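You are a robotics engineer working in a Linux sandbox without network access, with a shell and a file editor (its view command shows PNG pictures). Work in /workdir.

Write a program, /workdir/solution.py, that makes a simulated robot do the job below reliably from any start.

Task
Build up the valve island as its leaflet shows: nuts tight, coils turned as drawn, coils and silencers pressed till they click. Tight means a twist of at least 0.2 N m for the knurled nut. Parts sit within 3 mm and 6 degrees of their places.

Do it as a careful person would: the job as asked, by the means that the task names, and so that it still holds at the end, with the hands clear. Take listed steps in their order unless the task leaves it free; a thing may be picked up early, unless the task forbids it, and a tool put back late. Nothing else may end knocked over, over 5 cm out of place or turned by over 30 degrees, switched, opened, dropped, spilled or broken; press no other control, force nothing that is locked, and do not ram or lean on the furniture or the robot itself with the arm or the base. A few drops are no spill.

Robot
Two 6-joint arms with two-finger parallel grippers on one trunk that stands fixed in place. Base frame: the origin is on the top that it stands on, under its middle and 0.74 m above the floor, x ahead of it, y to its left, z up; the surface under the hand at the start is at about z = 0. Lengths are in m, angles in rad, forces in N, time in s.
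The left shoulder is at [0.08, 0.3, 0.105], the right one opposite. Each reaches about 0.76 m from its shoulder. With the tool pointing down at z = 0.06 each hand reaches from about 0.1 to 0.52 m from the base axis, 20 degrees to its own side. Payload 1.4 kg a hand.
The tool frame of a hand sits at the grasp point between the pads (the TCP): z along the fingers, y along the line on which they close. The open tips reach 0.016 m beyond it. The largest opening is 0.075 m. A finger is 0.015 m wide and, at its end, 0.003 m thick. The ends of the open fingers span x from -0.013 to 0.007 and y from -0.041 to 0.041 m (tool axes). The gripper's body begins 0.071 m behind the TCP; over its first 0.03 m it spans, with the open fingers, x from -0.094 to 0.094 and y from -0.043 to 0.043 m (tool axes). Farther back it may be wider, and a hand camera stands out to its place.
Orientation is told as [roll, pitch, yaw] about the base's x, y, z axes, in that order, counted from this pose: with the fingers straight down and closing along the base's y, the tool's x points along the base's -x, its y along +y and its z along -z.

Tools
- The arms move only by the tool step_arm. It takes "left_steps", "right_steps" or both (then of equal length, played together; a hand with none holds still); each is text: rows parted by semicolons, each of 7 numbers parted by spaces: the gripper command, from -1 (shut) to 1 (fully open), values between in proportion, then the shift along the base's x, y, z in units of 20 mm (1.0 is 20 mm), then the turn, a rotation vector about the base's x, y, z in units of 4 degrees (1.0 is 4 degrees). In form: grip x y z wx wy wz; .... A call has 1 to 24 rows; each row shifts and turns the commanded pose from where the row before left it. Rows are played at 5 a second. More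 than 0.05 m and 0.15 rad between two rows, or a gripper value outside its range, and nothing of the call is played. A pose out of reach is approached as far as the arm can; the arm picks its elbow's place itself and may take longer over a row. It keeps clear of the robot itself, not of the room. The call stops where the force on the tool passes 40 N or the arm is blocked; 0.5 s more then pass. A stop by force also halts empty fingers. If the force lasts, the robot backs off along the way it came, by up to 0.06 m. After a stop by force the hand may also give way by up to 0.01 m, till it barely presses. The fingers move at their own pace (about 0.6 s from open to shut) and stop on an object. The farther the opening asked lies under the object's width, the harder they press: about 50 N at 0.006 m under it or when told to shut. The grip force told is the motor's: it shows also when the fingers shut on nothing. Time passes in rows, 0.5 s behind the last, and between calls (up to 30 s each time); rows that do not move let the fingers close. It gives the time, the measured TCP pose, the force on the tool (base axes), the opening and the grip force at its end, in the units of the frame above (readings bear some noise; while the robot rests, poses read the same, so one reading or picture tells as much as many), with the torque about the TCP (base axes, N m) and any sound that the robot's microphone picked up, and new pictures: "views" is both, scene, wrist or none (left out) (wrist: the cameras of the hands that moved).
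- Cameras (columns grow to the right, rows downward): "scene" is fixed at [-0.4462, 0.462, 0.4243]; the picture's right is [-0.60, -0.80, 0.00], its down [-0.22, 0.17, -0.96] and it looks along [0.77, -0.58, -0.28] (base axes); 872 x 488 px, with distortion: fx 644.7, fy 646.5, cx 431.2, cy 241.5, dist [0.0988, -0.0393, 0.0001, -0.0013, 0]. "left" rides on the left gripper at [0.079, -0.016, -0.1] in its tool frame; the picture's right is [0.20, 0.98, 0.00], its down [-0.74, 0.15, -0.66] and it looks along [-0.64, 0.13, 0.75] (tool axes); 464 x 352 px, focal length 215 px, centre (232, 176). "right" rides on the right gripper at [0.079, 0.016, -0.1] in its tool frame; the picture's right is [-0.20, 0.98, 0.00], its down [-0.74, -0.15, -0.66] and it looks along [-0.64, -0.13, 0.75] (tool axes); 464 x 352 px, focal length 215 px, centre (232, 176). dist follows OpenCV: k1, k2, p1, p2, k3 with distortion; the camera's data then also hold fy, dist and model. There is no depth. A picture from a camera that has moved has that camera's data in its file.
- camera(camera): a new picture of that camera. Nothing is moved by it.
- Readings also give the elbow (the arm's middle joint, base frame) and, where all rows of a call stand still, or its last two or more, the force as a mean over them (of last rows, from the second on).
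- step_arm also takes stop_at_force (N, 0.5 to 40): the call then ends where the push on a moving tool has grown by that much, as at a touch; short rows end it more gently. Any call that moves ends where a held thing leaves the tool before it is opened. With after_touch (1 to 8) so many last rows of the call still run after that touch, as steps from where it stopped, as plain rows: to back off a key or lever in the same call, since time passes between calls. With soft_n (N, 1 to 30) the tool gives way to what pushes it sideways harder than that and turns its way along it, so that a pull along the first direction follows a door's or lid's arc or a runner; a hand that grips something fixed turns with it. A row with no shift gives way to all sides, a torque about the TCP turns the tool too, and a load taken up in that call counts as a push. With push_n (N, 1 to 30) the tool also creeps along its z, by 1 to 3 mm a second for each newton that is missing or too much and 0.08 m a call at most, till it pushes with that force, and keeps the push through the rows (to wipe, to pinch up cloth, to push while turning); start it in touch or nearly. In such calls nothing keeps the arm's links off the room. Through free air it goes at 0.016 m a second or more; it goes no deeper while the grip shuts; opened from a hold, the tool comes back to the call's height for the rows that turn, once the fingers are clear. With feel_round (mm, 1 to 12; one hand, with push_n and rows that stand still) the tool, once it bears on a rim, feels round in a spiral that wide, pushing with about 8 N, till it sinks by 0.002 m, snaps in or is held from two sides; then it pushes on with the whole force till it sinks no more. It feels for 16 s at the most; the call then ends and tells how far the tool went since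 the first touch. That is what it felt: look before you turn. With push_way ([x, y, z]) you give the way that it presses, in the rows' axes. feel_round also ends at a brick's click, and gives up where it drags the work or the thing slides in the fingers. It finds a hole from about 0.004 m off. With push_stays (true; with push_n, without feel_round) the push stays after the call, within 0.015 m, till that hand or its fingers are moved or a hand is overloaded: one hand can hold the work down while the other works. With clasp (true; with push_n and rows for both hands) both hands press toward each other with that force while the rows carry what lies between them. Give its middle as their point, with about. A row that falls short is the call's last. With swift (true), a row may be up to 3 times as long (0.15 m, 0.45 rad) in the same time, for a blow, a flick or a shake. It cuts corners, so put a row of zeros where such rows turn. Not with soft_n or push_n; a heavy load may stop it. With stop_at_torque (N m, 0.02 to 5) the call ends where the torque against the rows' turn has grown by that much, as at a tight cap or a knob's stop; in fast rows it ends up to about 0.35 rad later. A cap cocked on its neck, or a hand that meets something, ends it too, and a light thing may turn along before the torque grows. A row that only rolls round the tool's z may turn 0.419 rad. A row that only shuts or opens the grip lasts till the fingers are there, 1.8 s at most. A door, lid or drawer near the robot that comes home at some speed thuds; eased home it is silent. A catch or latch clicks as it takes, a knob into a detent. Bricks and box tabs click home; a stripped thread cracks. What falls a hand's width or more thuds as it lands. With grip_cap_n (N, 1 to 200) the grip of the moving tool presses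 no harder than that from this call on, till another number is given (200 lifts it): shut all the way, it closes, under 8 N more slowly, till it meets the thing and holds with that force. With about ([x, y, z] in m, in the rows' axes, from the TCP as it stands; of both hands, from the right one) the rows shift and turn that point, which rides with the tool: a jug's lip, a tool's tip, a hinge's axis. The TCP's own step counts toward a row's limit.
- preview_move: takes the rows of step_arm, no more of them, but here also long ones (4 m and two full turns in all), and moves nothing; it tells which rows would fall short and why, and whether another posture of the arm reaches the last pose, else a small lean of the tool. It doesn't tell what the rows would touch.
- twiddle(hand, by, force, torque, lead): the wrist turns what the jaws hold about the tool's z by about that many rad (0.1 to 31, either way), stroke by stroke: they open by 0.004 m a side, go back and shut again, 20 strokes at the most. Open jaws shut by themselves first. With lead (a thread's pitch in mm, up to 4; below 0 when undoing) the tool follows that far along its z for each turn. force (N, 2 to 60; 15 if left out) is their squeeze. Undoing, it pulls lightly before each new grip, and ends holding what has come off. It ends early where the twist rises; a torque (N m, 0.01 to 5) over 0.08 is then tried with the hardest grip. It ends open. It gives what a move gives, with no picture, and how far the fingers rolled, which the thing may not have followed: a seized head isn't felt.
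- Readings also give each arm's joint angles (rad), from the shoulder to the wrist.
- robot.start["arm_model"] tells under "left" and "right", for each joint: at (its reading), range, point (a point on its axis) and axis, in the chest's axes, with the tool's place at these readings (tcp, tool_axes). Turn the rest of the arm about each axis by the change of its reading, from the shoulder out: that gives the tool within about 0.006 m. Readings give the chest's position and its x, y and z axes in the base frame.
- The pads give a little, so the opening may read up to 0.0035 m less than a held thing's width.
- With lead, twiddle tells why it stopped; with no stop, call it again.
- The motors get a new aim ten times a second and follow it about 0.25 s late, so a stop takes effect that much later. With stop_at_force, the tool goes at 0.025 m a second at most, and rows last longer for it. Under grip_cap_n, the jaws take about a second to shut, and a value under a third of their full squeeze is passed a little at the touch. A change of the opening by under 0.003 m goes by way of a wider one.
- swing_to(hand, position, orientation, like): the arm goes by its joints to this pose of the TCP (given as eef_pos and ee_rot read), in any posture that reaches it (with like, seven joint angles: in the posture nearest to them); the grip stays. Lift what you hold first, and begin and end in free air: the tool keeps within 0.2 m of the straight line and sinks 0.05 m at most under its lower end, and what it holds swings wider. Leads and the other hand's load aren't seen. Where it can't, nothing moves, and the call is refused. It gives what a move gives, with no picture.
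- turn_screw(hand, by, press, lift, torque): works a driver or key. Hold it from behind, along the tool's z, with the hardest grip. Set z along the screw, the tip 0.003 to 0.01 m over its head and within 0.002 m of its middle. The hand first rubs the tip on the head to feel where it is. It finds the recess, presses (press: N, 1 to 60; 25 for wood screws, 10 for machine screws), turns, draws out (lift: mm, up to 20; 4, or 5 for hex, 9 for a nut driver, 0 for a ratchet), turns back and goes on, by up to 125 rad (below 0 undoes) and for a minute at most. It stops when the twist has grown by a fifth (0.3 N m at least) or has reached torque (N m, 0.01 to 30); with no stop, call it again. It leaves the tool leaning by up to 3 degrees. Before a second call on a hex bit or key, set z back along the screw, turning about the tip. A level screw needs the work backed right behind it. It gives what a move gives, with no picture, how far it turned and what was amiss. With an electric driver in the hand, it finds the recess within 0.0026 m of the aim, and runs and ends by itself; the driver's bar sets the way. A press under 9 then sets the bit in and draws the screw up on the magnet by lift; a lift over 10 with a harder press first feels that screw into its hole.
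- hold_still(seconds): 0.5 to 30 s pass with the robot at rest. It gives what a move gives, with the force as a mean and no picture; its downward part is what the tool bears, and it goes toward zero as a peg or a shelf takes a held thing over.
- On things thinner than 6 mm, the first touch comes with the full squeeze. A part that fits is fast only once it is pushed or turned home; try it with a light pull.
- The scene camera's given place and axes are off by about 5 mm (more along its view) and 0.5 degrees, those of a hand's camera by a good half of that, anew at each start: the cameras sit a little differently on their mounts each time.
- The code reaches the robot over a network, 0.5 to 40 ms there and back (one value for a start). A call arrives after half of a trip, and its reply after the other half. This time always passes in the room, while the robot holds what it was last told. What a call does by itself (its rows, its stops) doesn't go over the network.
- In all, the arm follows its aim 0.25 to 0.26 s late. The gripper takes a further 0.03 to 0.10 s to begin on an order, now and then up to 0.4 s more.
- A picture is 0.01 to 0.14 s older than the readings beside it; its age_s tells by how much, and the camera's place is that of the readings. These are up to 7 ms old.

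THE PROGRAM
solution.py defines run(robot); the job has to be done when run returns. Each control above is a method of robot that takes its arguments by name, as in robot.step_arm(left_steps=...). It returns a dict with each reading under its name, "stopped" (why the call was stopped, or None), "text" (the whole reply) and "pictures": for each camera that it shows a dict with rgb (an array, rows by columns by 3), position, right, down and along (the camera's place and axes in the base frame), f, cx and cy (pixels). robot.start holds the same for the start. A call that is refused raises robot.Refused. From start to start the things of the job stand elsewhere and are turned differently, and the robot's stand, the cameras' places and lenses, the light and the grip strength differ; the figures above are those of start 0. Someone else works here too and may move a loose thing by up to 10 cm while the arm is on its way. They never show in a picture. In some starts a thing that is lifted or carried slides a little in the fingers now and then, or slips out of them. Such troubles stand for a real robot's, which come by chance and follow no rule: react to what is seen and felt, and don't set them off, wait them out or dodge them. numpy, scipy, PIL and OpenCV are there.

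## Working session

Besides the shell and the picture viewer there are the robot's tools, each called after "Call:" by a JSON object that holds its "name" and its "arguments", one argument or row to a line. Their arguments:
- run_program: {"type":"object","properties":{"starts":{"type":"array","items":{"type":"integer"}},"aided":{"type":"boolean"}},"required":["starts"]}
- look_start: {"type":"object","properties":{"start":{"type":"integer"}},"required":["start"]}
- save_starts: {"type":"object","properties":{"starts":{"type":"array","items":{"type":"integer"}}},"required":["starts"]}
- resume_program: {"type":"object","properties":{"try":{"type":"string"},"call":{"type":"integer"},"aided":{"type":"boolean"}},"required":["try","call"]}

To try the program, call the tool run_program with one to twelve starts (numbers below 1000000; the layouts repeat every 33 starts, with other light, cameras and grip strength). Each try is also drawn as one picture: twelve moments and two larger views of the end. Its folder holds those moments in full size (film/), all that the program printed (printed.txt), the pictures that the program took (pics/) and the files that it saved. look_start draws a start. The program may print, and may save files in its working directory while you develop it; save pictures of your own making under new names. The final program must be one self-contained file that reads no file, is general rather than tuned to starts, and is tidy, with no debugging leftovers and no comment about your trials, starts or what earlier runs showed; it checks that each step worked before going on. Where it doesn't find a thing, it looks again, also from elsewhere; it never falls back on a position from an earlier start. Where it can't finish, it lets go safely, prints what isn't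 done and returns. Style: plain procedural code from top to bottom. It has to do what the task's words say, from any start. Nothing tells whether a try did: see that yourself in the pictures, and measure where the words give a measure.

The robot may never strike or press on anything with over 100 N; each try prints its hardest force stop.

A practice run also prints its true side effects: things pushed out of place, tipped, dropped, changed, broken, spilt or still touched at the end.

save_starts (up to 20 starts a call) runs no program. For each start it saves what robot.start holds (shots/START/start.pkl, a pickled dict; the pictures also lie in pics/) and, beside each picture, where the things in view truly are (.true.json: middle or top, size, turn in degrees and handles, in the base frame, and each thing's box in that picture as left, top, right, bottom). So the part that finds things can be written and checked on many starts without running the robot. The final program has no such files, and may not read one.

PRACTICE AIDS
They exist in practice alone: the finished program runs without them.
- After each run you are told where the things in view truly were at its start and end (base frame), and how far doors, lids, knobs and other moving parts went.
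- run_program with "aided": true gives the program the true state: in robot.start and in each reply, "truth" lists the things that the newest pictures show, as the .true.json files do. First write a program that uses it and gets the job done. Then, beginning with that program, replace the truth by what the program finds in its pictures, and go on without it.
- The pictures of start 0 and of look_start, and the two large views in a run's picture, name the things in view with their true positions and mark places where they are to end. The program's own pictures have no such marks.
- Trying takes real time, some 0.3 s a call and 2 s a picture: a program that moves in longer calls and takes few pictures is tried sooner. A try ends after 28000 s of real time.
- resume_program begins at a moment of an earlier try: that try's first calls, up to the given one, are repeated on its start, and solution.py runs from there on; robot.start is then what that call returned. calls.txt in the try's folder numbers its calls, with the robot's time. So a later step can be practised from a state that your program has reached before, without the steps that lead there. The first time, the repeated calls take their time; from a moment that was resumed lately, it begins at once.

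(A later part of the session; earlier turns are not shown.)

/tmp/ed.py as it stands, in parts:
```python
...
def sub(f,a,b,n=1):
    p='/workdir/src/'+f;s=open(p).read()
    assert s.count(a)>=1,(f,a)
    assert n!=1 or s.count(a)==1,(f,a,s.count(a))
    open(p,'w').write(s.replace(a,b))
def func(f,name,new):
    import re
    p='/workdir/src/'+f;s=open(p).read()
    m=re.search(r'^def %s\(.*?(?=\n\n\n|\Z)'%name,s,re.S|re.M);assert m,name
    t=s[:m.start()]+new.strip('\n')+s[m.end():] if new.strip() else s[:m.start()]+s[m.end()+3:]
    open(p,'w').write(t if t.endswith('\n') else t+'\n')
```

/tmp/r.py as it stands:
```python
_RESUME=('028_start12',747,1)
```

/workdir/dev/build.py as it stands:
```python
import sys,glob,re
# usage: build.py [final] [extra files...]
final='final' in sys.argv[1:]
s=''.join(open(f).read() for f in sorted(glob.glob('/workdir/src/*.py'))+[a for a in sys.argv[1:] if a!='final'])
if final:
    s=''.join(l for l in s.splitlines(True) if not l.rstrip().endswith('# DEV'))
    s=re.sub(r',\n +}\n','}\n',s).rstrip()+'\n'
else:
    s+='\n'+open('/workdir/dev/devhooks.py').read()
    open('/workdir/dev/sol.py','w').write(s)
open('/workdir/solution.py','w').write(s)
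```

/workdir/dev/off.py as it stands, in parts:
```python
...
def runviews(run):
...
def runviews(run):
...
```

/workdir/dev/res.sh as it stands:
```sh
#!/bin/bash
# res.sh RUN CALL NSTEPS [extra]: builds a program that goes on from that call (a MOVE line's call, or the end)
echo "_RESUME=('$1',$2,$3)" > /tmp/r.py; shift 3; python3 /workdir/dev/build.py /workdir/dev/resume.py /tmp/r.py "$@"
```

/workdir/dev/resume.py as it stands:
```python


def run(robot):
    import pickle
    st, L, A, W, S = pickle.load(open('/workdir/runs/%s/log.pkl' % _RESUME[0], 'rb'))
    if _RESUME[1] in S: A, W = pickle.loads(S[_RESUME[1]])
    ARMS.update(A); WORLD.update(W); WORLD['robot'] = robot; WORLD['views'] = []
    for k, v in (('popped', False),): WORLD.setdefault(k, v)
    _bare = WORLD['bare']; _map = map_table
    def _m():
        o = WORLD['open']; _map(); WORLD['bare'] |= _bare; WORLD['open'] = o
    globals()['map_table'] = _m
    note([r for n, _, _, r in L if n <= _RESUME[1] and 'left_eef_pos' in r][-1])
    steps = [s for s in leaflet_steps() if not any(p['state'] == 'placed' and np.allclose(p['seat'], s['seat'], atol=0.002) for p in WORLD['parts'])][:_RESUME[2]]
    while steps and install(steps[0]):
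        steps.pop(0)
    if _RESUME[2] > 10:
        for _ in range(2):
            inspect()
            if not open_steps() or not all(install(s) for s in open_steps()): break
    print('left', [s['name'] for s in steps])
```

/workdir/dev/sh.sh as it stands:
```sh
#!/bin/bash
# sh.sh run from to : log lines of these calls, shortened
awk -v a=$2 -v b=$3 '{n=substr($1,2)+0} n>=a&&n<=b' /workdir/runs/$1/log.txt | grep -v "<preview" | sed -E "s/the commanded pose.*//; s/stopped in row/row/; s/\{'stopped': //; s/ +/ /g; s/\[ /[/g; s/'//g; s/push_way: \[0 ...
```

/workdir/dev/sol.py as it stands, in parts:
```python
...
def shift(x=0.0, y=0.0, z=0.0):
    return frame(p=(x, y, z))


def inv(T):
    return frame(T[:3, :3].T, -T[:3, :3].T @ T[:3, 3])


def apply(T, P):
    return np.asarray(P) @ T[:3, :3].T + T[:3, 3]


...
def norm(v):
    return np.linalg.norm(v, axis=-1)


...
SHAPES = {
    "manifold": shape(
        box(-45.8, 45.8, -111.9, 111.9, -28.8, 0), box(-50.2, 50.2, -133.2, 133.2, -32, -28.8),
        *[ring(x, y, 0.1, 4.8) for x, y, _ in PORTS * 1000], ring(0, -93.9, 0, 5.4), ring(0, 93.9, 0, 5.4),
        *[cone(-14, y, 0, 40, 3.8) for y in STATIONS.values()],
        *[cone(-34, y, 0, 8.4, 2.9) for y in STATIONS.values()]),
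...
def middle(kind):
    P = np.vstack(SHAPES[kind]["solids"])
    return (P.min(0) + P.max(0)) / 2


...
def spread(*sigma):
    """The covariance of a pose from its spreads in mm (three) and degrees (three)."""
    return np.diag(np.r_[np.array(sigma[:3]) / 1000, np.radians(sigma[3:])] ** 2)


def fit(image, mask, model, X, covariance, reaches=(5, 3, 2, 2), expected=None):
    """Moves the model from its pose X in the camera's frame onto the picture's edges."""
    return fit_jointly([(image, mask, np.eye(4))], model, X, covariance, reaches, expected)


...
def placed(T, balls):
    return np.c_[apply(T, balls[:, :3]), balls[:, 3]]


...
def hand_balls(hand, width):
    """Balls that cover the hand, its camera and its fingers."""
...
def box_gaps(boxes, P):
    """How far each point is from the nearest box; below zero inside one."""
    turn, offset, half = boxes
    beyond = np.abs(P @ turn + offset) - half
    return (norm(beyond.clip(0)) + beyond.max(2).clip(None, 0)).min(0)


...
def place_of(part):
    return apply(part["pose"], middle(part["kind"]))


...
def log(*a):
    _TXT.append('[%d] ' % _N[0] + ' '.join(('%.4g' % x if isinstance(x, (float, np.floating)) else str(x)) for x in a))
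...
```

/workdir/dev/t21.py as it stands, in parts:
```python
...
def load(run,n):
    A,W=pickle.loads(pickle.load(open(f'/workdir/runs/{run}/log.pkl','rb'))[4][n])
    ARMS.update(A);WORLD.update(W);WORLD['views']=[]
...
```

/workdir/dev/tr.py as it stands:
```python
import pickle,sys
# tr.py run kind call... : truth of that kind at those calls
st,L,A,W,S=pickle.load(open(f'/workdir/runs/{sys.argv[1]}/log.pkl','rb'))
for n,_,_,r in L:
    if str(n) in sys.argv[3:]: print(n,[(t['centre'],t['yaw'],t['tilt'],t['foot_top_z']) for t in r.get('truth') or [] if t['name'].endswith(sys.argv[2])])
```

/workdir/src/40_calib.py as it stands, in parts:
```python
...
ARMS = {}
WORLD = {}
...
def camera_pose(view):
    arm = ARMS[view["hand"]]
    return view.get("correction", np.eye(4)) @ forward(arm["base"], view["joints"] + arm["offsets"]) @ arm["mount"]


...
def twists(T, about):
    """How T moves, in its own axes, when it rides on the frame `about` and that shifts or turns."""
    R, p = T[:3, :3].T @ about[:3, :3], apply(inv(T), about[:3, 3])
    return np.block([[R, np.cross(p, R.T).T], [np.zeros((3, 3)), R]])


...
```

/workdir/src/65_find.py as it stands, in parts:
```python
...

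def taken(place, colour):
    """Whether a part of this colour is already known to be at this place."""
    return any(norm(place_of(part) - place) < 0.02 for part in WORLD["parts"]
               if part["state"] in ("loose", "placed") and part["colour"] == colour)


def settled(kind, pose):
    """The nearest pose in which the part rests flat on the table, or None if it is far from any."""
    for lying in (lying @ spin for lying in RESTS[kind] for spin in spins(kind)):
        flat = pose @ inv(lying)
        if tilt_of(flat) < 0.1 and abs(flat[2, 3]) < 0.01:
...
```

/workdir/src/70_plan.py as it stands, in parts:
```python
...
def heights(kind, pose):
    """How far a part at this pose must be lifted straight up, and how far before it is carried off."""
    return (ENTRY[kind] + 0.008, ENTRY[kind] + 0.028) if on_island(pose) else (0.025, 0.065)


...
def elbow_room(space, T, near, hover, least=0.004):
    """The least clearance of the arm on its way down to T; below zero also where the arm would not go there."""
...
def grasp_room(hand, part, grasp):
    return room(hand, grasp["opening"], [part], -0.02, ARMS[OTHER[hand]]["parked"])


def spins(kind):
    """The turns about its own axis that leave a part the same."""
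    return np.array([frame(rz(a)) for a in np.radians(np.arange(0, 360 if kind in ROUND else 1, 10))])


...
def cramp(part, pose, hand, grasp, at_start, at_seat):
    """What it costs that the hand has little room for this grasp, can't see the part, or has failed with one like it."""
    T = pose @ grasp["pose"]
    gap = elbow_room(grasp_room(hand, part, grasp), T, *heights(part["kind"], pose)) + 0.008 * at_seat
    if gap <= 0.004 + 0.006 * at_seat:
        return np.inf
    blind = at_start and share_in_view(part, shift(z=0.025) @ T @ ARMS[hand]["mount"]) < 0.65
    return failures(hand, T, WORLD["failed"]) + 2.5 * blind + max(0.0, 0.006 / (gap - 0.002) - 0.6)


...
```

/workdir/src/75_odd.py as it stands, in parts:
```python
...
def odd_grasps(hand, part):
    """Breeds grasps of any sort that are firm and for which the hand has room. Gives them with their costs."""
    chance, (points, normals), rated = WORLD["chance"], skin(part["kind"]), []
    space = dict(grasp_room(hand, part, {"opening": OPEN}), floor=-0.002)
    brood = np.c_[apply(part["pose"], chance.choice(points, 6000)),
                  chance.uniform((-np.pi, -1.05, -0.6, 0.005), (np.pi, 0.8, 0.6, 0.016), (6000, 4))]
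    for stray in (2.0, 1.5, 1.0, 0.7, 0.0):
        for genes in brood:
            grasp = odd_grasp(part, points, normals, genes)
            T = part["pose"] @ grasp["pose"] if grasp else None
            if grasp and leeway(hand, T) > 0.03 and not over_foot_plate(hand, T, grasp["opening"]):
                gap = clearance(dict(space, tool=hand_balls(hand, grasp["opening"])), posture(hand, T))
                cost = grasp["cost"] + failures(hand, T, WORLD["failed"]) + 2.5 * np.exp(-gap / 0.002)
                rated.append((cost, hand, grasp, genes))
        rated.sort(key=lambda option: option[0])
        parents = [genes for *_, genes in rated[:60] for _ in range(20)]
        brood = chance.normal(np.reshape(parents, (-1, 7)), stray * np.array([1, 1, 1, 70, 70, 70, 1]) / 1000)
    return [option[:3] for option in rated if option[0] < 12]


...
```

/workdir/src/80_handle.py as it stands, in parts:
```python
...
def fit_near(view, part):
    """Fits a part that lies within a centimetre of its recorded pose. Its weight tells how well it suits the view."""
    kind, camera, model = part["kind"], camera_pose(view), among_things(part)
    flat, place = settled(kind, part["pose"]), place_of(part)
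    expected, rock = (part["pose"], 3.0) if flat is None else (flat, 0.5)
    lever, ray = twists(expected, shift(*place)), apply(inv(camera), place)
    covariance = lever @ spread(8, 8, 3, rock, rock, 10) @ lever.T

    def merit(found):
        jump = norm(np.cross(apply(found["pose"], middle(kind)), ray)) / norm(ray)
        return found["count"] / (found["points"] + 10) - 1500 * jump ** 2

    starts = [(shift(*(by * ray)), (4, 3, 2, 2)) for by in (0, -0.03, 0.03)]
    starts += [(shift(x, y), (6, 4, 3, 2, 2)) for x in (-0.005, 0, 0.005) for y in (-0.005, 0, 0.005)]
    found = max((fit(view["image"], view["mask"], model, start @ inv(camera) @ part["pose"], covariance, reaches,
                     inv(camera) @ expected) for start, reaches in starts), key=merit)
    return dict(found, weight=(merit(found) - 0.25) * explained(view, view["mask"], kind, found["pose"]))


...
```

View /tmp/t.png

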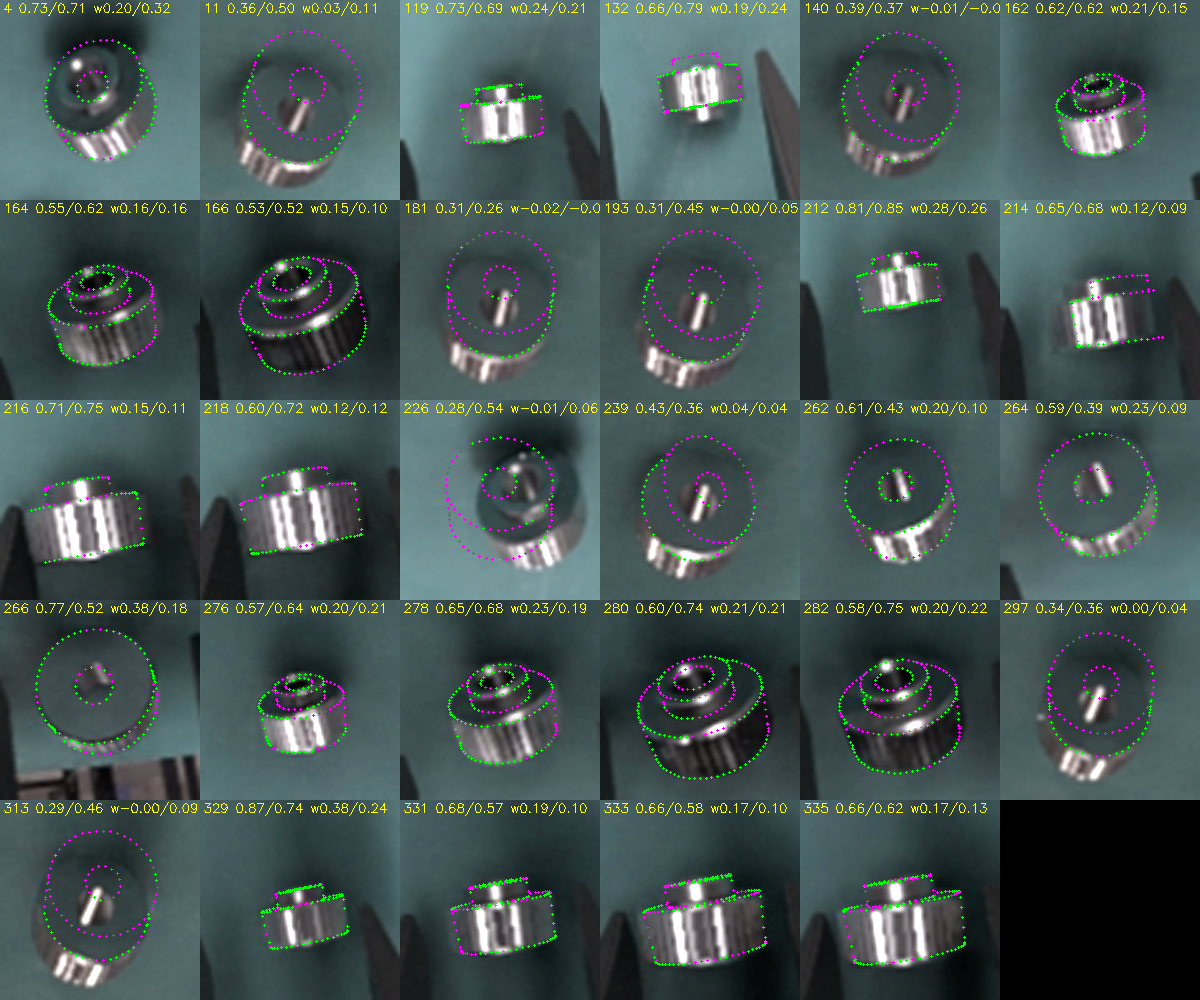

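```bash
cd /workdir/dev; cat > t47.py <<'E'
from off import *
import re,sys
np.set_printoptions(precision=1,suppress=True,linewidth=200)
name='029_start12'
run='/workdir/runs/'+name;txt=open(run+'/log.txt').read()
st,V=runviews(name);S=pickle.load(open(run+'/log.pkl','rb'))[4]
for n,k in ((8,11),(137,140),(177,181),(189,193),(236,239),(293,297),(309,313)):
    A,W=pickle.loads(S[n]);ARMS.update(A);WORLD.update(W)
    part=[p for p in WORLD['parts'] if p['kind']=='nut' and p['state']=='loose'][0]
    v=V[k];cam=camera_pose(v);t=min((t for t in v['truth'] if t['name'].endswith('nut')),key=lambda t:norm(t['centre']-place_of(part)))
    lever=twists(part['pose'],shift(*place_of(part)))
    F=[fit(v['image'],v['mask'],SHAPES['nut'],shift(x,y)@inv(cam)@part['pose'],lever@spread(4,4,4,.5,.5,10)@lever.T,(4,3,2,2)) for x in np.arange(-.009,.01,.003) for y in np.arange(-.006,.02,.002)]
    f=max(F,key=lambda f:f['score'])
    print(k,'%.2f'%f['score'],(apply(cam@f['pose'],middle('nut'))-place_of(part))*1e3,'rec-true',(place_of(part)-t['centre'])*1e3,'cam',cam[:3,3]*1e3,cam[:3,2]*10,np.degrees(v['joints']))
print(np.degrees(ARMS['left']['offsets']))
E
OMP_NUM_THREADS=1 timeout 300 python3 t47.py; cd ..; grep -h "again" runs/02[78]*/log.txt | sed -E 's/.* dz ([-0-9.e]+) .*/\1/' | grep -E '^[-0-9.e]+$' | python3 -c "
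import sys,numpy as np
x=np.array([float(l) for l in sys.stdin]);print(len(x),np.percentile(x,[0,1,5,25,50,75,95,99,100]).round(1))"; cat src/40_calib.py | sed -n 1,200p
```

```text
11 0.70 [-1.4 -5.   8.1] rec-true [-2.9  2.4  0.6] cam [209.7  16.2 100.4] [ 5.9 -8.1 -0.8] [-61.4   9.5 112.3   9.8  -1.   -1.4]
140 0.81 [-4.3 -6.5  8.5] rec-true [ 1.4  2.6 -0.5] cam [219.3  21.   96.6] [ 5.6 -8.2 -0.8] [-60.   10.  112.6   9.   -3.2  -3.9]
181 0.59 [-1.1 -4.  11.3] rec-true [-3.   2.   0.1] cam [252.  -57.7  99.6] [ 3.8 -9.2 -0.8] [-62.4  28.2  87.3  16.6  -9.8 -10.3]
193 0.68 [-2.6 -3.   9.9] rec-true [-0.5 -1.1  0.1] cam [250.8 -63.2  99.1] [ 3.9 -9.2 -0.8] [-62.8  29.1  86.   16.9  -9.   -9.7]
239 0.63 [-1.8 -2.9  9.5] rec-true [-0.3 -0.8  0. ] cam [245.6 -64.2 101.3] [ 4.  -9.1 -0.8] [-63.5  28.9  85.8  17.5  -8.1  -9. ]
297 0.71 [ 0.2 -3.1 10. ] rec-true [-3.   1.   0.1] cam [247.5 -38.4  99.6] [  0.4 -10.   -0.9] [-64.   24.7  91.6  20.1 -22.5 -25. ]
313 0.74 [-1.3  0.8 10. ] rec-true [-1.3 -2.7  0.2] cam [247.8 -44.1  97.3] [  0.5 -10.   -0.8] [-64.1  25.8  90.7  19.4 -21.9 -24. ]
[-0.5 -0.3 -0.4  4.   1.2  1.8]
697 [-4.6 -3.7 -2.4 -0.8  0.2  1.5  4.3  6.5  9.4]
# ---------------------------------------------------------------- what is known, and the arms' calibration

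MOUNTS = {
    hand: frame(np.diag([-1.0, 1, -1]) @ Rotation.from_rotvec(turn).as_matrix(), (-0.0786, -0.016 * SIDE[hand], 0.1003))
    for hand, turn in (("left", (-0.599, -0.488, 1.304)), ("right", (-0.514, -0.632, 1.690)))}
OFFSET_SPREAD = np.radians([0.7, 0.6, 0.6, 3.0, 3.0, 3.0])
JOINT_PLAY = np.radians([0.08, 0.08, 0.1, 0.3, 0.2, 0.15])

ARMS = {}
WORLD = {}


def begin(robot):
    WORLD.clear()
    WORLD.update(robot=robot, manifold=None, sightings=[], views=[], parts=[], leaflet=None, heard="", popped=False,
                 failed=[], chance=np.random.default_rng(0))
    for hand in SIDE:
        ARMS[hand] = {"offsets": np.zeros(6), "base": BASES[hand], "mount": MOUNTS[hand],
                      "finger_mount": MOUNTS[hand], "grip": OPEN, "held": None, "parked": DRAWN_BACK}
    note(robot.start)
    for arm in ARMS.values():
        arm.update(aim=arm["read"], home=arm["joints"])


def note(reply):
    """Takes over the readings of a reply."""
    for hand, arm in ARMS.items():
        arm["read"] = frame(Rotation.from_euler("xyz", reply[hand + "_ee_rot"]).as_matrix(), reply[hand + "_eef_pos"])
        s, q = SIDE[hand], reply[hand + "_joint angles"]
        told = np.array([-s * q[0], q[1], q[3], q[4], s * (q[5] - np.pi / 2), s * q[6]])
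        finer = inverse(BASES[hand], arm["read"])
        arm["joints"] = finer if np.abs(finer - told).max() < 0.02 else told
        arm["width"] = reply[hand + "_width"]
        arm["force"] = np.array(reply[hand + "_ft_force"])
        arm["torque"] = np.array(reply[hand + "_torque"])
    return reply


def joints(hand):
    return ARMS[hand]["joints"] + ARMS[hand]["offsets"]


def hand_pose(hand):
    return forward(ARMS[hand]["base"], joints(hand))


def camera_pose(view):
    arm = ARMS[view["hand"]]
    return view.get("correction", np.eye(4)) @ forward(arm["base"], view["joints"] + arm["offsets"]) @ arm["mount"]


def gripper_mask(hand, width):
    solids = [corners(box(-5, 90, -40, 40, 69, 88))]
    for side in FINGERS:
        at = finger(hand, side, width)
        solids.append(np.array([at[name] for name in ("tip", "nail", "heel", "knee", "back", "inner")]) / 1000)
        solids.append(np.array([at[name] for name in at if name not in ("tip", "nail", "heel")]
                               + [at["back"] + (30, 0, 34)]) / 1000)
    solids.append(corners(box(-6, 40, SIDE[hand] * (width * 500 - 36), SIDE[hand] * (width * 500 + 25), 63, 70)))
    return grown(paint(np.zeros(SIZE, np.uint8), solids, inv(ARMS[hand]["mount"])), 3)


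def calibrate_mount(hand, views):
    """Finds where the camera sits on the hand from how it sees the open fingers."""
    nominal, nothing = inv(MOUNTS[hand]), np.zeros(SIZE, np.uint8)
    lever = twists(np.eye(4), MOUNTS[hand])
    covariance = lever @ spread(3, 3, 4, 0.2, 0.2, 0.2) @ lever.T

    def fit_view(view, X, reaches):
        return fit(view["image"], nothing, gripper_shape(hand, view["width"]), X, covariance, reaches, nominal)

    starts = [shift(x, y, z) @ nominal for x in (-0.004, 0, 0.004) for y in (-0.004, 0, 0.004) for z in (-0.003, 0.003)]
    rough = max((fit_view(view, X, (8, 6, 4, 3, 2)) for view in views[:2] for X in starts), key=lambda f: f["score"])
    steps = [delta(MOUNTS[hand], inv(fit_view(view, rough["pose"], (3, 2, 2))["pose"])) for view in views]
    ARMS[hand]["mount"] = ARMS[hand]["finger_mount"] = moved(MOUNTS[hand], np.median(steps, axis=0))
    log('mount', hand, rough['score'], np.median(steps, axis=0) * 1e3, np.std(steps, axis=0) * 1e3)  # DEV


def twists(T, about):
    """How T moves, in its own axes, when it rides on the frame `about` and that shifts or turns."""
    R, p = T[:3, :3].T @ about[:3, :3], apply(inv(T), about[:3, 3])
    return np.block([[R, np.cross(p, R.T).T], [np.zeros((3, 3)), R]])


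def joint_twists(T, hand, q):
    axes = zip(links(ARMS[hand]["base"], q + ARMS[hand]["offsets"]), (5, 4, 4, 4, 3, 5))
    return np.stack([twists(T, link)[:, axis] for link, axis in axes], axis=1)


def add_sighting(view, found):
    """Keeps a fit of the manifold for the calibration."""
    J = joint_twists(camera_pose(view) @ found["pose"], view["hand"], view["joints"])
    covariance = np.linalg.inv(found["information"] + np.eye(6)) + J * JOINT_PLAY ** 2 @ J.T
    WORLD["sightings"].append({"hand": view["hand"], "joints": view["joints"], "pose": found["pose"],
                               "weight": np.linalg.inv(covariance + spread(0.2, 0.2, 0.2, 0.05, 0.05, 0.05))})


def calibrate():
    """Solves for the manifold's place and each arm's joint offsets, base and camera mount from all sightings."""
    unit, mount_spread = np.eye(34), np.r_[[0.0005] * 3, np.radians([0.15] * 3)]
    rows = {hand: np.split(unit[first:first + 15], [6, 9]) for hand, first in zip(ARMS, (4, 19))}
    for tolerance in (1e9, 1e9, 100, 20, 20, 20):
        M = WORLD["manifold"]
        terms = [(unit[:4], np.array([0, 0, MANIFOLD_TOP - M[2, 3], 0]), np.diag([1, 1, 0.0002 ** -2, 1]))]
        for hand, arm in ARMS.items():
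            offsets, base, mount = rows[hand]
            home = frame(p=forward(arm["base"], arm["home"] + arm["offsets"])[:3, 3])
            terms += [(offsets, -arm["offsets"], np.diag(OFFSET_SPREAD ** -2)),
                      (mount, delta(arm["mount"], arm["finger_mount"]), np.diag(mount_spread ** -2)),
                      (base + joint_twists(home, hand, arm["home"])[:3] @ offsets,
                       (forward(BASES[hand], arm["home"]) - home)[:3, 3], np.eye(3) / 0.003 ** 2)]
        for sighting in WORLD["sightings"]:
            offsets, base, mount = rows[sighting["hand"]]
            camera = camera_pose(sighting)
            seen = camera @ sighting["pose"]
            J = (joint_twists(seen, sighting["hand"], sighting["joints"]) @ offsets + twists(seen, camera) @ mount
                 + twists(seen, np.eye(4))[:, :3] @ base - np.eye(6)[:, [0, 1, 2, 5]] @ unit[:4])
            error = delta(seen, M)
            sighting["misfit"] = error @ sighting["weight"] @ error
            terms.append((J, error, sighting["weight"] / (1 + sighting["misfit"] / tolerance)))
        step = np.linalg.solve(sum(J.T @ W @ J for J, _, W in terms), sum(J.T @ W @ error for J, error, W in terms))
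        WORLD["manifold"] = moved(M, np.r_[step[:3], 0, 0, step[3]])
        for hand, arm in ARMS.items():
            offsets, base, mount = (block @ step for block in rows[hand])
            arm.update(offsets=arm["offsets"] + offsets, base=arm["base"] + base, mount=moved(arm["mount"], mount))


def on_plane(camera, uv, z):
    """The points at height z that a camera sees at these pixels."""
    rays = np.c_[(uv - CENTRE) / FOCAL, np.ones(len(uv))] @ camera[:3, :3].T
    return camera[:3, 3] + rays * ((z - camera[2, 3]) / np.minimum(rays[:, 2:], -1e-3))


def find_manifold(view):
    """Fits the bare manifold in a view, starting from the pattern of its nine ports."""
    camera, spots = camera_pose(view), dark_spots(view["rgb"])
    P = on_plane(camera, spots[:, :2], MANIFOLD_TOP)
    size = spots[:, 2] / FOCAL * apply(inv(camera), P)[:, 2]
    likely = (size > 0.006) & (size < 0.02)
    spots, z = spots[likely], P[likely, 0] + 1j * P[likely, 1]
    ports, guesses = PORTS[:, 0] + 1j * PORTS[:, 1], {}
    for (i, j), a in itertools.product(itertools.permutations(range(len(z)), 2), range(6)):
        turn = (z[j] - z[i]) / (ports[a + 3] - ports[a])
        if 0.75 < abs(turn) < 1.33:
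            gap = np.abs(((ports - ports[a]) * turn + z[i])[:, None] - z)
            hit = gap.min(1) < 0.005
            if hit.sum() >= 5:
                centre = z[i] - turn * ports[a]
                guesses[tuple(np.where(hit, gap.argmin(1), -1))] = (
                    hit.sum() - gap.min(1)[hit].sum() / 0.01,
                    frame(rz(np.angle(turn)), (centre.real, centre.imag, MANIFOLD_TOP)))
    fits = []
    for match in sorted(guesses, key=lambda m: -guesses[m][0])[:6]:
        X, match = inv(camera) @ guesses[match][1], np.array(match)

        def misfit(d):
            seen = pixels(apply(moved(X, d), PORTS[match >= 0]))
            return np.r_[(seen - spots[match[match >= 0], :2]).ravel() / 0.3, d[3:] / 0.06]

        X = moved(X, least_squares(misfit, np.zeros(6), loss="soft_l1").x)
        fits.append(fit(view["image"], view["mask"], SHAPES["manifold"], X, spread(10, 10, 10, 3, 3, 3), (5, 4, 3, 2, 2)))
    fits = [f for f in fits if f["score"] > 0.62 and f["count"] > 150 and tilt_of(camera @ f["pose"]) < 0.25]
    return max(fits, key=lambda f: f["score"], default=None)
```

```bash
cd /workdir/dev; cat > /tmp/e.py <<'E'
from ed import *
sub('80_handle.py','''    starts += [(shift(x, y), (6, 4, 3, 2, 2)) for x in (-0.005, 0, 0.005) for y in (-0.005, 0, 0.005)]
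''','''    starts += [(shift(*by), (5, 3, 2, 2)) for by in itertools.product((-0.01, -0.005, 0, 0.005, 0.01), repeat=2)]
''')
sub('80_handle.py','spread(8, 8, 3, rock, rock, 10)','spread(8, 8, 4, rock, rock, 10)')
sub('80_handle.py','- 1500 * jump ** 2','- 1000 * jump ** 2')
sub('80_handle.py','return found["count"] / (found["points"] + 10) -','return found["count"] / (found["points"] + 10) * found["seen"] ** 0.5 -')
func('65_find.py','taken','''
def taken(place, colour):
    """Whether a part of this colour is already known to be at this place or right beside it."""
    for part in WORLD["parts"]:
        if part["state"] in ("loose", "placed") and part["colour"] == colour:
            P, at = np.vstack(SHAPES[part["kind"]]["solids"]), apply(inv(part["pose"]), place)
            if norm(at - middle(part["kind"])) < 0.02 or norm(at - at.clip(P.min(0), P.max(0))) < 0.005:
                return True
    return False
''')
sub('70_plan.py','''def spins(kind):''','''def closing_gap(space, T, width):
    """How far the fingers stay from other things once they have closed to this width."""
    balls = placed(T, hand_balls(space["hand"], round(width - 0.003, 3)))
    return (box_gaps(space["boxes"], balls[:, :3]) - balls[:, 3]).min()


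def spins(kind):''')
sub('70_plan.py','''    T = pose @ grasp["pose"]
    gap = elbow_room(grasp_room(hand, part, grasp), T, *heights(part["kind"], pose)) + 0.008 * at_seat
    if gap <= 0.004 + 0.006 * at_seat:''','''    T, space = pose @ grasp["pose"], grasp_room(hand, part, grasp)
    gap = elbow_room(space, T, *heights(part["kind"], pose)) + 0.008 * at_seat
    if gap <= 0.004 + 0.006 * at_seat or at_start and closing_gap(space, T, grasp["width"]) < 0.002:''')
sub('75_odd.py','''                cost = grasp["cost"] + failures''','''                gap = min(gap, closing_gap(space, T, grasp["width"]) + 0.001)
                cost = grasp["cost"] + failures''')
E
PYTHONPATH=. python3 /tmp/e.py; python3 build.py; time OMP_NUM_THREADS=1 timeout 300 python3 t46.py 029_start12; cat t44.py
```

```text
from t41 import *
sol.berth=lambda *a:1.0
for i in G:
    V,part,true=case(i);kind=part['kind'];part.update(state='loose',pose=true);t0=time.time()
    for h in SIDE: ARMS[h].setdefault('parked',DRAWN_BACK+(SIDE[h]*.8,0,0,0,0,0));ARMS[h]['held']=None
    step=next(s for s in leaflet_steps() if not any(p['state']=='placed' and np.allclose(p['seat'],s['seat'],atol=.002) for p in WORLD['parts']) and s['kind']==kind)
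    sol._TXT.clear();m=next_move([part],step['seat'])
    print(i,kind,(apply(inv(WORLD['manifold']),place_of(part))*1e3).round(),round(np.degrees(tilt_of(true))),sol._TXT,m and (m['hand'],round(float(m['cost']),2),m['last'],'w %.0f open %.0f tilt %.0f'%(m['grasp']['width']*1e3,m['grasp']['opening']*1e3,np.degrees(tilt_of(m['start']@m['grasp']['pose'])))),m and 'gap %.1f z %.0f'%(1e3*clearance(grasp_room(m['hand'],part,m['grasp']),posture(m['hand'],m['start']@m['grasp']['pose'])),1e3*((m['start']@m['grasp']['pose']@inv(PINCH))[2,3]-place_of(part)[2])),'t%.0f'%(time.time()-t0),flush=True)
real	0m16.828s
user	0m16.758s
sys	0m0.107s
```

View /tmp/t.png

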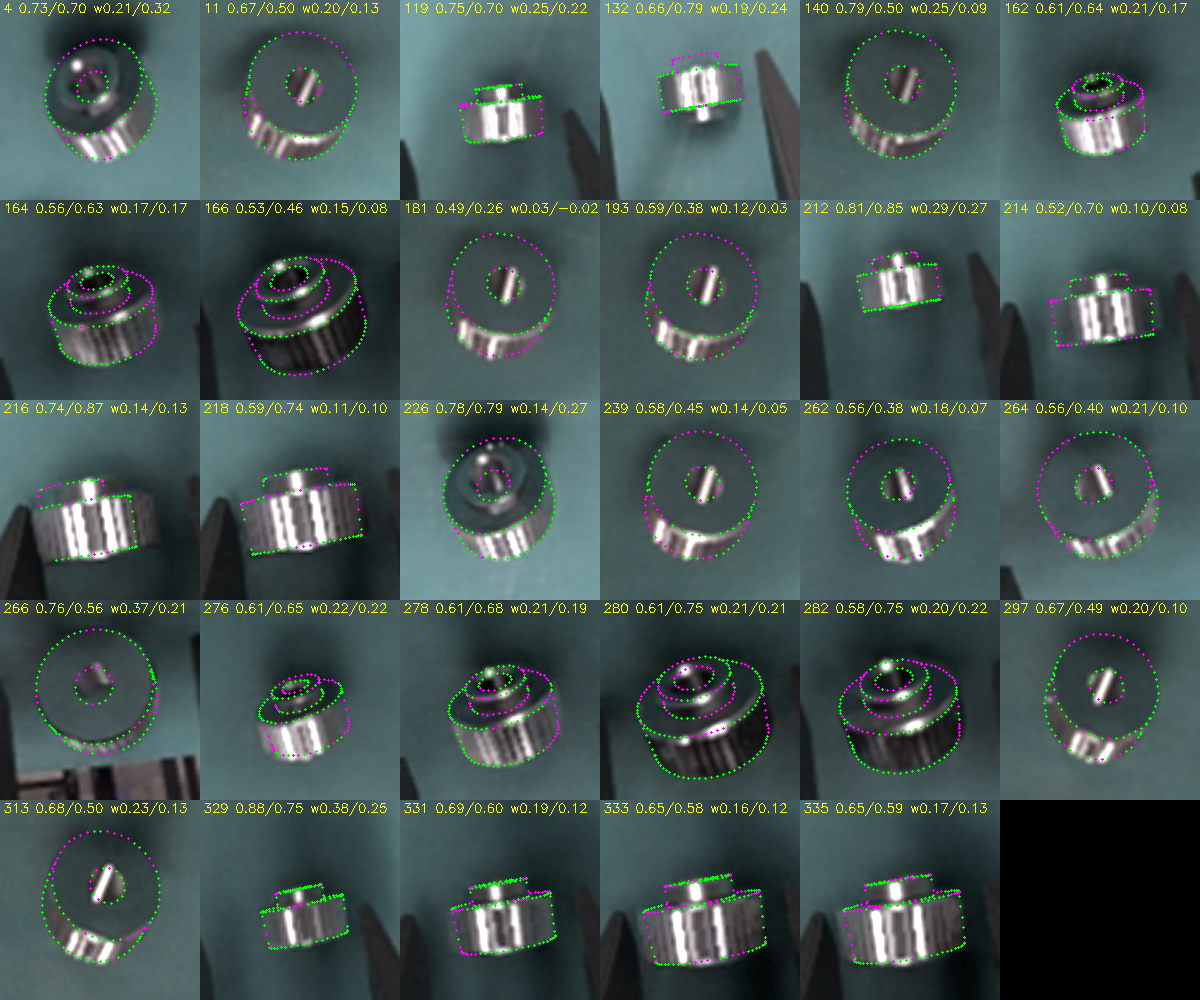

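```bash
cd /workdir/dev; OMP_NUM_THREADS=1 timeout 550 python3 t44.py | cut -c1-170; cd ..; dev/res.sh 028_start12 526 1
```

```text
0 nut [14. 25. 13.] 86 ['[0]   odd options 3520'] ('left', 3.99, False, 'w 25 open 39 tilt 28') gap 0.1 z 11 t31
1 nut [-41.  28.  13.] 88 ['[0]   odd options 7525'] ('left', 2.35, False, 'w 26 open 45 tilt 32') gap 2.0 z 6 t33
2 nut [-33. -62.  36.] 2 [] ('right', 3.28, np.True_, 'w 26 open 44 tilt 7') gap 5.9 z 3 t1
6 silencer [-7. 86. 22.] 1 [] ('right', 4.3, np.True_, 'w 16 open 34 tilt 1') gap 12.1 z 7 t0
8 nut [13. 27. 31.] 44 ['[0]   odd options 8573'] ('right', 1.07, False, 'w 25 open 45 tilt 24') gap 6.2 z 8 t21
9 nut [-14.   0.  44.] 0 ['[0]   odd options 10062'] ('left', 1.31, False, 'w 25 open 42 tilt 3') gap 6.5 z 12 t44
10 coil [26. 25. 37.] 24 ['[0]   odd options 7035'] ('right', 1.49, False, 'w 47 open 66 tilt 22') gap 7.4 z 14 t16
12 coil [ 58. -37.  18.] 80 ['[0]   odd options 7995'] ('right', 0.86, False, 'w 29 open 51 tilt 3') gap 6.5 z -3 t16
15 nut [33. 27. 13.] 87 ['[0]   odd options 3647'] ('left', 3.5, False, 'w 25 open 42 tilt 26') gap 0.4 z 10 t21
16 nut [-7. 29. 13.] 86 ['[0]   odd options 1580'] ('left', 5.07, False, 'w 25 open 39 tilt 14') gap -0.7 z 9 t24
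17 nut [ -6. -74.  12.] 90 ['[0]   odd options 8085'] ('left', 0.87, False, 'w 25 open 45 tilt 3') gap 6.1 z 3 t30
22 nut [-14.  50.  44.] 2 ['[0]   odd options 9616'] ('right', 1.19, False, 'w 25 open 45 tilt 2') gap 10.8 z 13 t42
24 coil [ 74. -21.   9.] 10 ['[0]   odd options 8185'] ('right', 0.65, False, 'w 28 open 48 tilt 14') gap 6.2 z 0 t18
25 coil [36.  1. 42.] 0 [] ('right', 2.46, np.True_, 'w 28 open 46 tilt 7') gap 11.8 z 3 t0
26 silencer [ 2. 75. 23.] 3 [] ('right', 6.84, np.True_, 'w 16 open 28 tilt 3') gap 6.7 z 8 t4
27 silencer [  34. -100.   10.] 100 [] ('right', 17.62, np.False_, 'w 16 open 28 tilt 6') gap 5.9 z 4 t2
28 nut [ 8. 22. 32.] 44 ['[0]   odd options 8657'] ('left', 1.12, False, 'w 25 open 45 tilt 24') gap 6.4 z 10 t24
32 coil [  8. -52.  51.] 85 [] ('right', 9.04, np.False_, 'w 28 open 46 tilt 32') gap 9.5 z -8 t1
33 nut [-2. 26. 38.] 116 ['[0]   odd options 9123'] ('right', 1.39, False, 'w 17 open 36 tilt 20') gap 5.7 z 9 t22
34 nut [-37. -21.  12.] 88 ['[0]   odd options 6850'] ('left', 2.39, False, 'w 26 open 45 tilt 36') gap 1.6 z 5 t32
35 nut [-14. -50.  43.] 0 [] ('right', 2.31, np.True_, 'w 26 open 44 tilt 0') gap 12.8 z 3 t0
37 coil [ 39. -24.  41.] 0 [] ('right', 6.96, np.False_, 'w 46 open 64 tilt 7') gap 5.9 z 0 t1
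39 silencer [-0. 83. 23.] 1 [] ('right', 4.49, np.True_, 'w 16 open 34 tilt 1') gap 9.4 z 7 t1
```

Call:
{"name": "resume_program", "arguments": {
  "try": "028_start12",
  "call": 526,
  "aided": true
}}

```text
start 12: the program ran to its end; ended at 1371 s after 197 calls; force stops 0; side effects: none; picture: runs/031_start12/film.png
truly, at the start (base frame, m): blue valve middle [0.119, 0.585, 0.026], turned -168.0 degrees; yellow valve middle [0.312, 0.642, 0.026], turned 9.0 degrees; red valve middle [0.196, 0.487, 0.026], turned -153.0 degrees; knurled nut middle [0.199, 0.081, 0.008], turned 176.0 degrees; solenoid coil middle [0.311, 0.006, 0.013], turned 158.0 degrees; knurled nut middle [0.203, -0.079, 0.008], turned -29.0 degrees; solenoid coil middle [0.392, 0.12, 0.013], turned -111.0 degrees; knurled nut middle [0.412, 0.302, 0.008], turned 131.0 degrees; solenoid coil middle [0.392, -0.06, 0.013], turned -129.0 degrees; silencer middle [0.293, 0.498, 0.022], turned 121.0 degrees; silencer middle [0.191, 0.369, 0.022], turned -113.0 degrees; leaflet middle [0.603, 0.186, 0.133], turned -79.0 degrees; silencer stand middle [0.365, 0.505, 0.009], turned -90.0 degrees
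truly, at the end (base frame, m): blue valve middle [0.29, 0.331, 0.058], turned -89.0 degrees; yellow valve middle [0.29, 0.28, 0.058], turned -90.0 degrees; red valve middle [0.29, 0.23, 0.058], turned -90.0 degrees; knurled nut middle [0.276, 0.23, 0.068], turned -171.0 degrees; solenoid coil middle [0.311, 0.006, 0.013], turned 158.0 degrees; knurled nut middle [0.276, 0.28, 0.068], turned -95.0 degrees; solenoid coil middle [0.392, 0.12, 0.013], turned -111.0 degrees; knurled nut middle [0.276, 0.33, 0.068], turned -153.0 degrees; solenoid coil middle [0.392, -0.06, 0.013], turned -129.0 degrees; silencer middle [0.293, 0.498, 0.022], turned 121.0 degrees; silencer middle [0.191, 0.369, 0.022], turned -113.0 degrees; silencer stand middle [0.365, 0.505, 0.009], turned -90.0 degrees; leaflet middle [0.603, 0.186, 0.133], turned -79.0 degrees
left []
```

```bash
cd /workdir && dev/res.sh 028_start12 747 1
```

```text
(no output)
```

Call:
{"name": "resume_program", "arguments": {
  "try": "028_start12",
  "call": 747,
  "aided": true
}}

```text
start 12: the program ran to its end; ended at 1981 s after 216 calls; force stops 1, the hardest at 45 N; side effects: none; picture: runs/032_start12/film.png
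truly, at the start (base frame, m): blue valve middle [0.119, 0.585, 0.026], turned -168.0 degrees; yellow valve middle [0.312, 0.642, 0.026], turned 9.0 degrees; red valve middle [0.196, 0.487, 0.026], turned -153.0 degrees; knurled nut middle [0.199, 0.081, 0.008], turned 176.0 degrees; solenoid coil middle [0.311, 0.006, 0.013], turned 158.0 degrees; knurled nut middle [0.203, -0.079, 0.008], turned -29.0 degrees; solenoid coil middle [0.392, 0.12, 0.013], turned -111.0 degrees; knurled nut middle [0.412, 0.302, 0.008], turned 131.0 degrees; solenoid coil middle [0.392, -0.06, 0.013], turned -129.0 degrees; silencer middle [0.293, 0.498, 0.022], turned 121.0 degrees; silencer middle [0.191, 0.369, 0.022], turned -113.0 degrees; leaflet middle [0.603, 0.186, 0.133], turned -79.0 degrees; silencer stand middle [0.365, 0.505, 0.009], turned -90.0 degrees
truly, at the end (base frame, m): blue valve middle [0.29, 0.331, 0.058], turned -89.0 degrees; yellow valve middle [0.29, 0.28, 0.058], turned -90.0 degrees; red valve middle [0.29, 0.23, 0.058], turned -90.0 degrees; knurled nut middle [0.276, 0.23, 0.068], turned -143.0 degrees; solenoid coil middle [0.311, 0.006, 0.013], turned 158.0 degrees; knurled nut middle [0.276, 0.28, 0.068], turned -95.0 degrees; solenoid coil middle [0.392, 0.12, 0.013], turned -111.0 degrees; knurled nut middle [0.276, 0.33, 0.068], turned -153.0 degrees; solenoid coil middle [0.392, -0.06, 0.013], turned -129.0 degrees; silencer middle [0.293, 0.498, 0.022], turned 121.0 degrees; silencer middle [0.191, 0.369, 0.022], turned -113.0 degrees; silencer stand middle [0.365, 0.505, 0.009], turned -90.0 degrees; leaflet middle [0.603, 0.186, 0.133], turned -79.0 degrees
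left []
```

```bash
cd /workdir && for r in $(ls -dt runs/* | head -2); do echo == $r; grep -E "MOVE|NOTE|FOUND|CHECK|FAILED|hunt|TWIST|real s|STALL" $r/log.txt | cut -c1-150 | head -30; done
```

```text
== runs/032_start12
[20]   hunt nut 0.6671 (array([276.89, 229.84,  67.89]), np.float64(178.4669532682086)) 9
[26]   hunt nut 0.6955 (array([276.86, 229.87,  68.03]), np.float64(178.61389640303747)) 12
[26] FOUND by hunt nut [276.86 229.87  68.03] tilt 178.6 0.6955
[81] MOVE nut left cost 13.1 last False from [276.86 229.87  68.03] to [342.77  77.4   13.83] w 0.044 lean 36.6
[103] MOVE nut right cost 6.807 last False from [340.    70.    13.05] to [152.45  28.31   0.39] w 0.044 lean -37.5
[124] MOVE nut left cost 2.262 last True from [150.  30.   8.] to [277.05 230.42  59.99] w 0.044 lean -0
[209]   TWIST [-0.21 -0.06  0.38] [-1.8  2.1  0.3] 0.0246
[216]   CHECK True
[216] real s 237.9 cpu 73.27
== runs/031_start12
[2] MOVE nut right cost 6.823 last False from [290.94 -99.31  12.59] to [152.47  28.35   0.39] w 0.044 lean -37.46
[4]   NOTE flipped 0.3159 0.2008
[6]   PICK FAILED
[8] MOVE nut left cost 7.596 last True from [290.38 -98.53  14.2 ] to [277.05 230.42  59.99] w 0.044 lean -44.96
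[48]   CHECK False
[59] FOUND grey nut [187.58 225.26  13.  ] tilt 89.97 1.006 0.6796
[64] MOVE nut left cost 9.078 last False from [187.58 225.26  13.  ] to [177.93 -58.91  13.05] w 0.044 lean -7.529
[88] MOVE nut left cost 6.856 last False from [170.   -60.    13.05] to [247.18  99.06   0.39] w 0.044 lean -37.5
[109] MOVE nut left cost 2.261 last True from [250. 100.   8.] to [277.05 230.42  59.99] w 0.044 lean -0
[190]   TWIST [0.11 0.08 0.43] [ 0.5 -0.1  2.2] 0.0246
[197]   CHECK True
[197] real s 181.3 cpu 23.67
```

```bash
cd /workdir && W=165 dev/sh.sh 031_start12 11 36 | grep -v "island \[" ; python3 dev/tr.py 031_start12 nut 22 24 26 28 29 30 31 32 33 34 | cut -c1-70; grep -B6 -A3 "passed its limit" runs/032_start12/log.txt | cut -c1-190
```

```text
[11] again nut [6.2 -2. -4.8 1.5 -0.1 0. ] score 0.7526 seen 1
[12] play left 5 {stop_at_force: 18} lag [-0.4 0.8 0.3 -0.1 -0.2 -0.1] F [0.6 -0.1 1.6] T [0.08 0.02 -0.03] w 0.0441 0.2
[13] again nut [0.7 -0.4 0.2 -0.8 0.1 0. ] score 0.7714 seen 1
[14] play left 4 {stop_at_force: 18} lag [0.4 -1. 0.3 0.1 -0.2 0. ] F [0.1 -0.1 0. ] T [-0.02 -0.01 -0.04] w 0.0441 0
[15] again nut [-1.1 1.8 -2.3 4.4 -0. 0. ] score 0.8505 seen 1
[16] play left 1 {stop_at_force: 18} lag [0.2 0.5 -0.5 -0.2 -0.2 -0.1] F [-2.1 3.7 -0.4] T [-0.03 -0.05 0.05] w 0.0441 0.1
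[17] again nut [-0.5 1.3 -1.2 4.6 -0.1 0. ] score 0.8611 seen 1
[18] play left 1 {grip_cap_n: 200} lag [0.3 0.2 -0.5 -0.2 -0.2 -0.1] F [-1.3 0.5 1.5] T [0.07 -0.01 0.01] w 0.0257 55.6
[19] play left 4 {} lag [-2.6 1.2 -0.3 0.1 0.4 0.1] F [0.5 -0.1 -1.5] T [-0.01 0.03 -0.04] w 0.0257 54.5
[20] play left 3 {} lag [-2.1 0.6 -0.5 -0.1 -0. 0. ] F [1. -1.7 -1.4] T [-0.04 -0.08 -0.03] w 0.0257 54.9
[21] play left 24 {} lag [0.2 1.3 1.5 -0.4 -0.9 0.3] F [-0.2 -1.5 -1.5] T [-0.09 0.02 0.06] w 0.0257 55.1
[22] play left 1 {} lag [0.6 1.6 1.8 -0.2 -0.9 0.2] F [-1.3 -2.1 -0.7] T [-0.01 0.03 0.04] w 0.0257 55.2
[23] SLID
[23] held [-2.9 0.2 2.5 -0. -3.7 -0.1] 0.9538 62
[24] play left 3 {stop_at_force: 18} lag [-0.1 0.7 -0.3 -0.1 -0.3 -0.4] F [0.6 0.8 1.1] T [-0.02 0.05 0.01] w 0.0257 54.8
[25] SLID
[25] held [2.6 0.4 -3.3 -0. 17.3 -0. ] 0.8767 64
[25] error [-6.2 0.4 18. -0.5 17.1 -0. ] lag [-0. -0.3 0.2 0.1 0.2 0.2]
[26] play left 3 {stop_at_force: 18} lag [-0.8 1.1 0.2 0.1 0.3 -0.2] F [-1.9 1.2 -1.3] T [0.02 -0.07 0.04] w 0.0257 55
[27] held [0. 0.1 -0.4 0. -1. 0. ] 0.8649 64
[27] error [0.9 1.9 15.1 0.2 -0.7 -0. ] lag [0.4 -0.7 0. -0. -0.1 0.2]
[28] play left 1 {stop_at_force: 18} lag [-1.2 0.7 -0.2 -0.1 -0.3 -0.2] F [-0.9 1.4 -2.2] T [-0.07 0.01 0.03] w 0.0257 55.3
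[29] held [-0. 0. 0.1 0. 0.1 0. ] 0.8514 63
[29] error [0.1 0.6 14.1 0. -0.5 -0. ] lag [0.7 -0.7 0.1 0. 0.1 0.2]
[30] play left 4 {stop_at_force: 12} lag [-3.6 2.5 1. 0.5 0.8 0.1] F [1.6 0.2 2.6] T [-0.01 0.04 -0.02] w 0.0257 54.9
[30] lowered 2.004 
[31] play left 6 {push_n: 4, } lag [-2.7 1.8 -1.9 0.5 1.5 0.1] F [-0.3 0.7 0.5] T [-0.04 -0.09 0.02] w 0.0257 55.3
[31] pushed -0.9268 [-0.3 0.7 0.5]
[32] play left 1 {} lag [1.3 -1.2 -0.6 -0.3 -0.8 -0.1] F [-0.7 1. -0.4] T [0.03 -0.1 0. ] w 0.0437 0
[33] play left 2 {} lag [1.9 -1.9 -0.6 -0.4 -1. -0.4] F [-0.8 0.2 -1.2] T [0.01 0. -0.03] w 0.0437 0.1
[34] play left 2 {} lag [1.9 -1.2 -1.5 -0.1 -0.8 -0.1] F [-1.2 0.3 -1.3] T [0.02 -0.01 -0.01] w 0.0437 0
[34] strokes left 1.338 -1.962 0.03825 0
[35] play left 24 {} lag [-0.4 -0.4 0.4 -0.1 -0.5 -0.3] F [0.6 0. -0.7] T [-0.03 -0.03 -0.06] w 0.0445 0.1
[36] play left 2 {} lag [-1.7 -0.3 0.4 -0.1 0.2 0. ] F [-1.3 0.4 1. ] T [0.03 0.03 0. ] w 0.0445 0.1
22 [([0.276, 0.23, 0.112], 71.0, 8, [0.101, 0.122]), ([0.276, 0.28, 0.
24 [([0.277, 0.231, 0.087], 71.0, 8, [0.077, 0.097]), ([0.276, 0.28, 0
26 [([0.274, 0.228, 0.086], 71.0, 16, [0.073, 0.098]), ([0.276, 0.28, 
28 [([0.274, 0.23, 0.084], 71.0, 16, [0.072, 0.097]), ([0.276, 0.28, 0
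29 [([0.274, 0.23, 0.084], 71.0, 16, [0.072, 0.097]), ([0.276, 0.28, 0
30 [([0.277, 0.23, 0.08], 71.0, 15, [0.068, 0.093]), ([0.276, 0.28, 0.
31 [([0.277, 0.231, 0.078], 71.0, 14, [0.066, 0.089]), ([0.276, 0.28, 
32 [([0.191, 0.231, 0.015], 115.0, 106, [-0.004, 0.034]), ([0.276, 0.2
33 [([0.188, 0.229, 0.013], 107.0, 90, [-0.004, 0.03]), ([0.276, 0.28,
34 [([0.188, 0.229, 0.013], 107.0, 90, [-0.004, 0.03]), ([0.276, 0.28,
[1]    <step_arm> {'stopped': 'stopped in row 4 (left hand): the force on the tool passed its limit at 45 N (the readings are from after the stop); the commanded pose is now the measured one
[1] play left 14 {} lag [ 48.9 -98.3 -62.1  -5.5  32.3  41. ] F [ 2.8 -0.3  1.2] T [0.07 0.03 0.  ] w 0.0749 0.4
[2] play left 16 {} lag [ 2.9 -1.8 -1.5 -1.2 -0.2  0.4] F [ 0.6 -1.3  1.2] T [-0.04  0.01  0.01] w 0.0749 0.1
[4] play left 13 {} lag [ 0.6  1.  -0.7 -0.3 -0.7  0.1] F [0.6 0.9 1.7] T [ 0.    0.02 -0.04] w 0.0749 0.1
```

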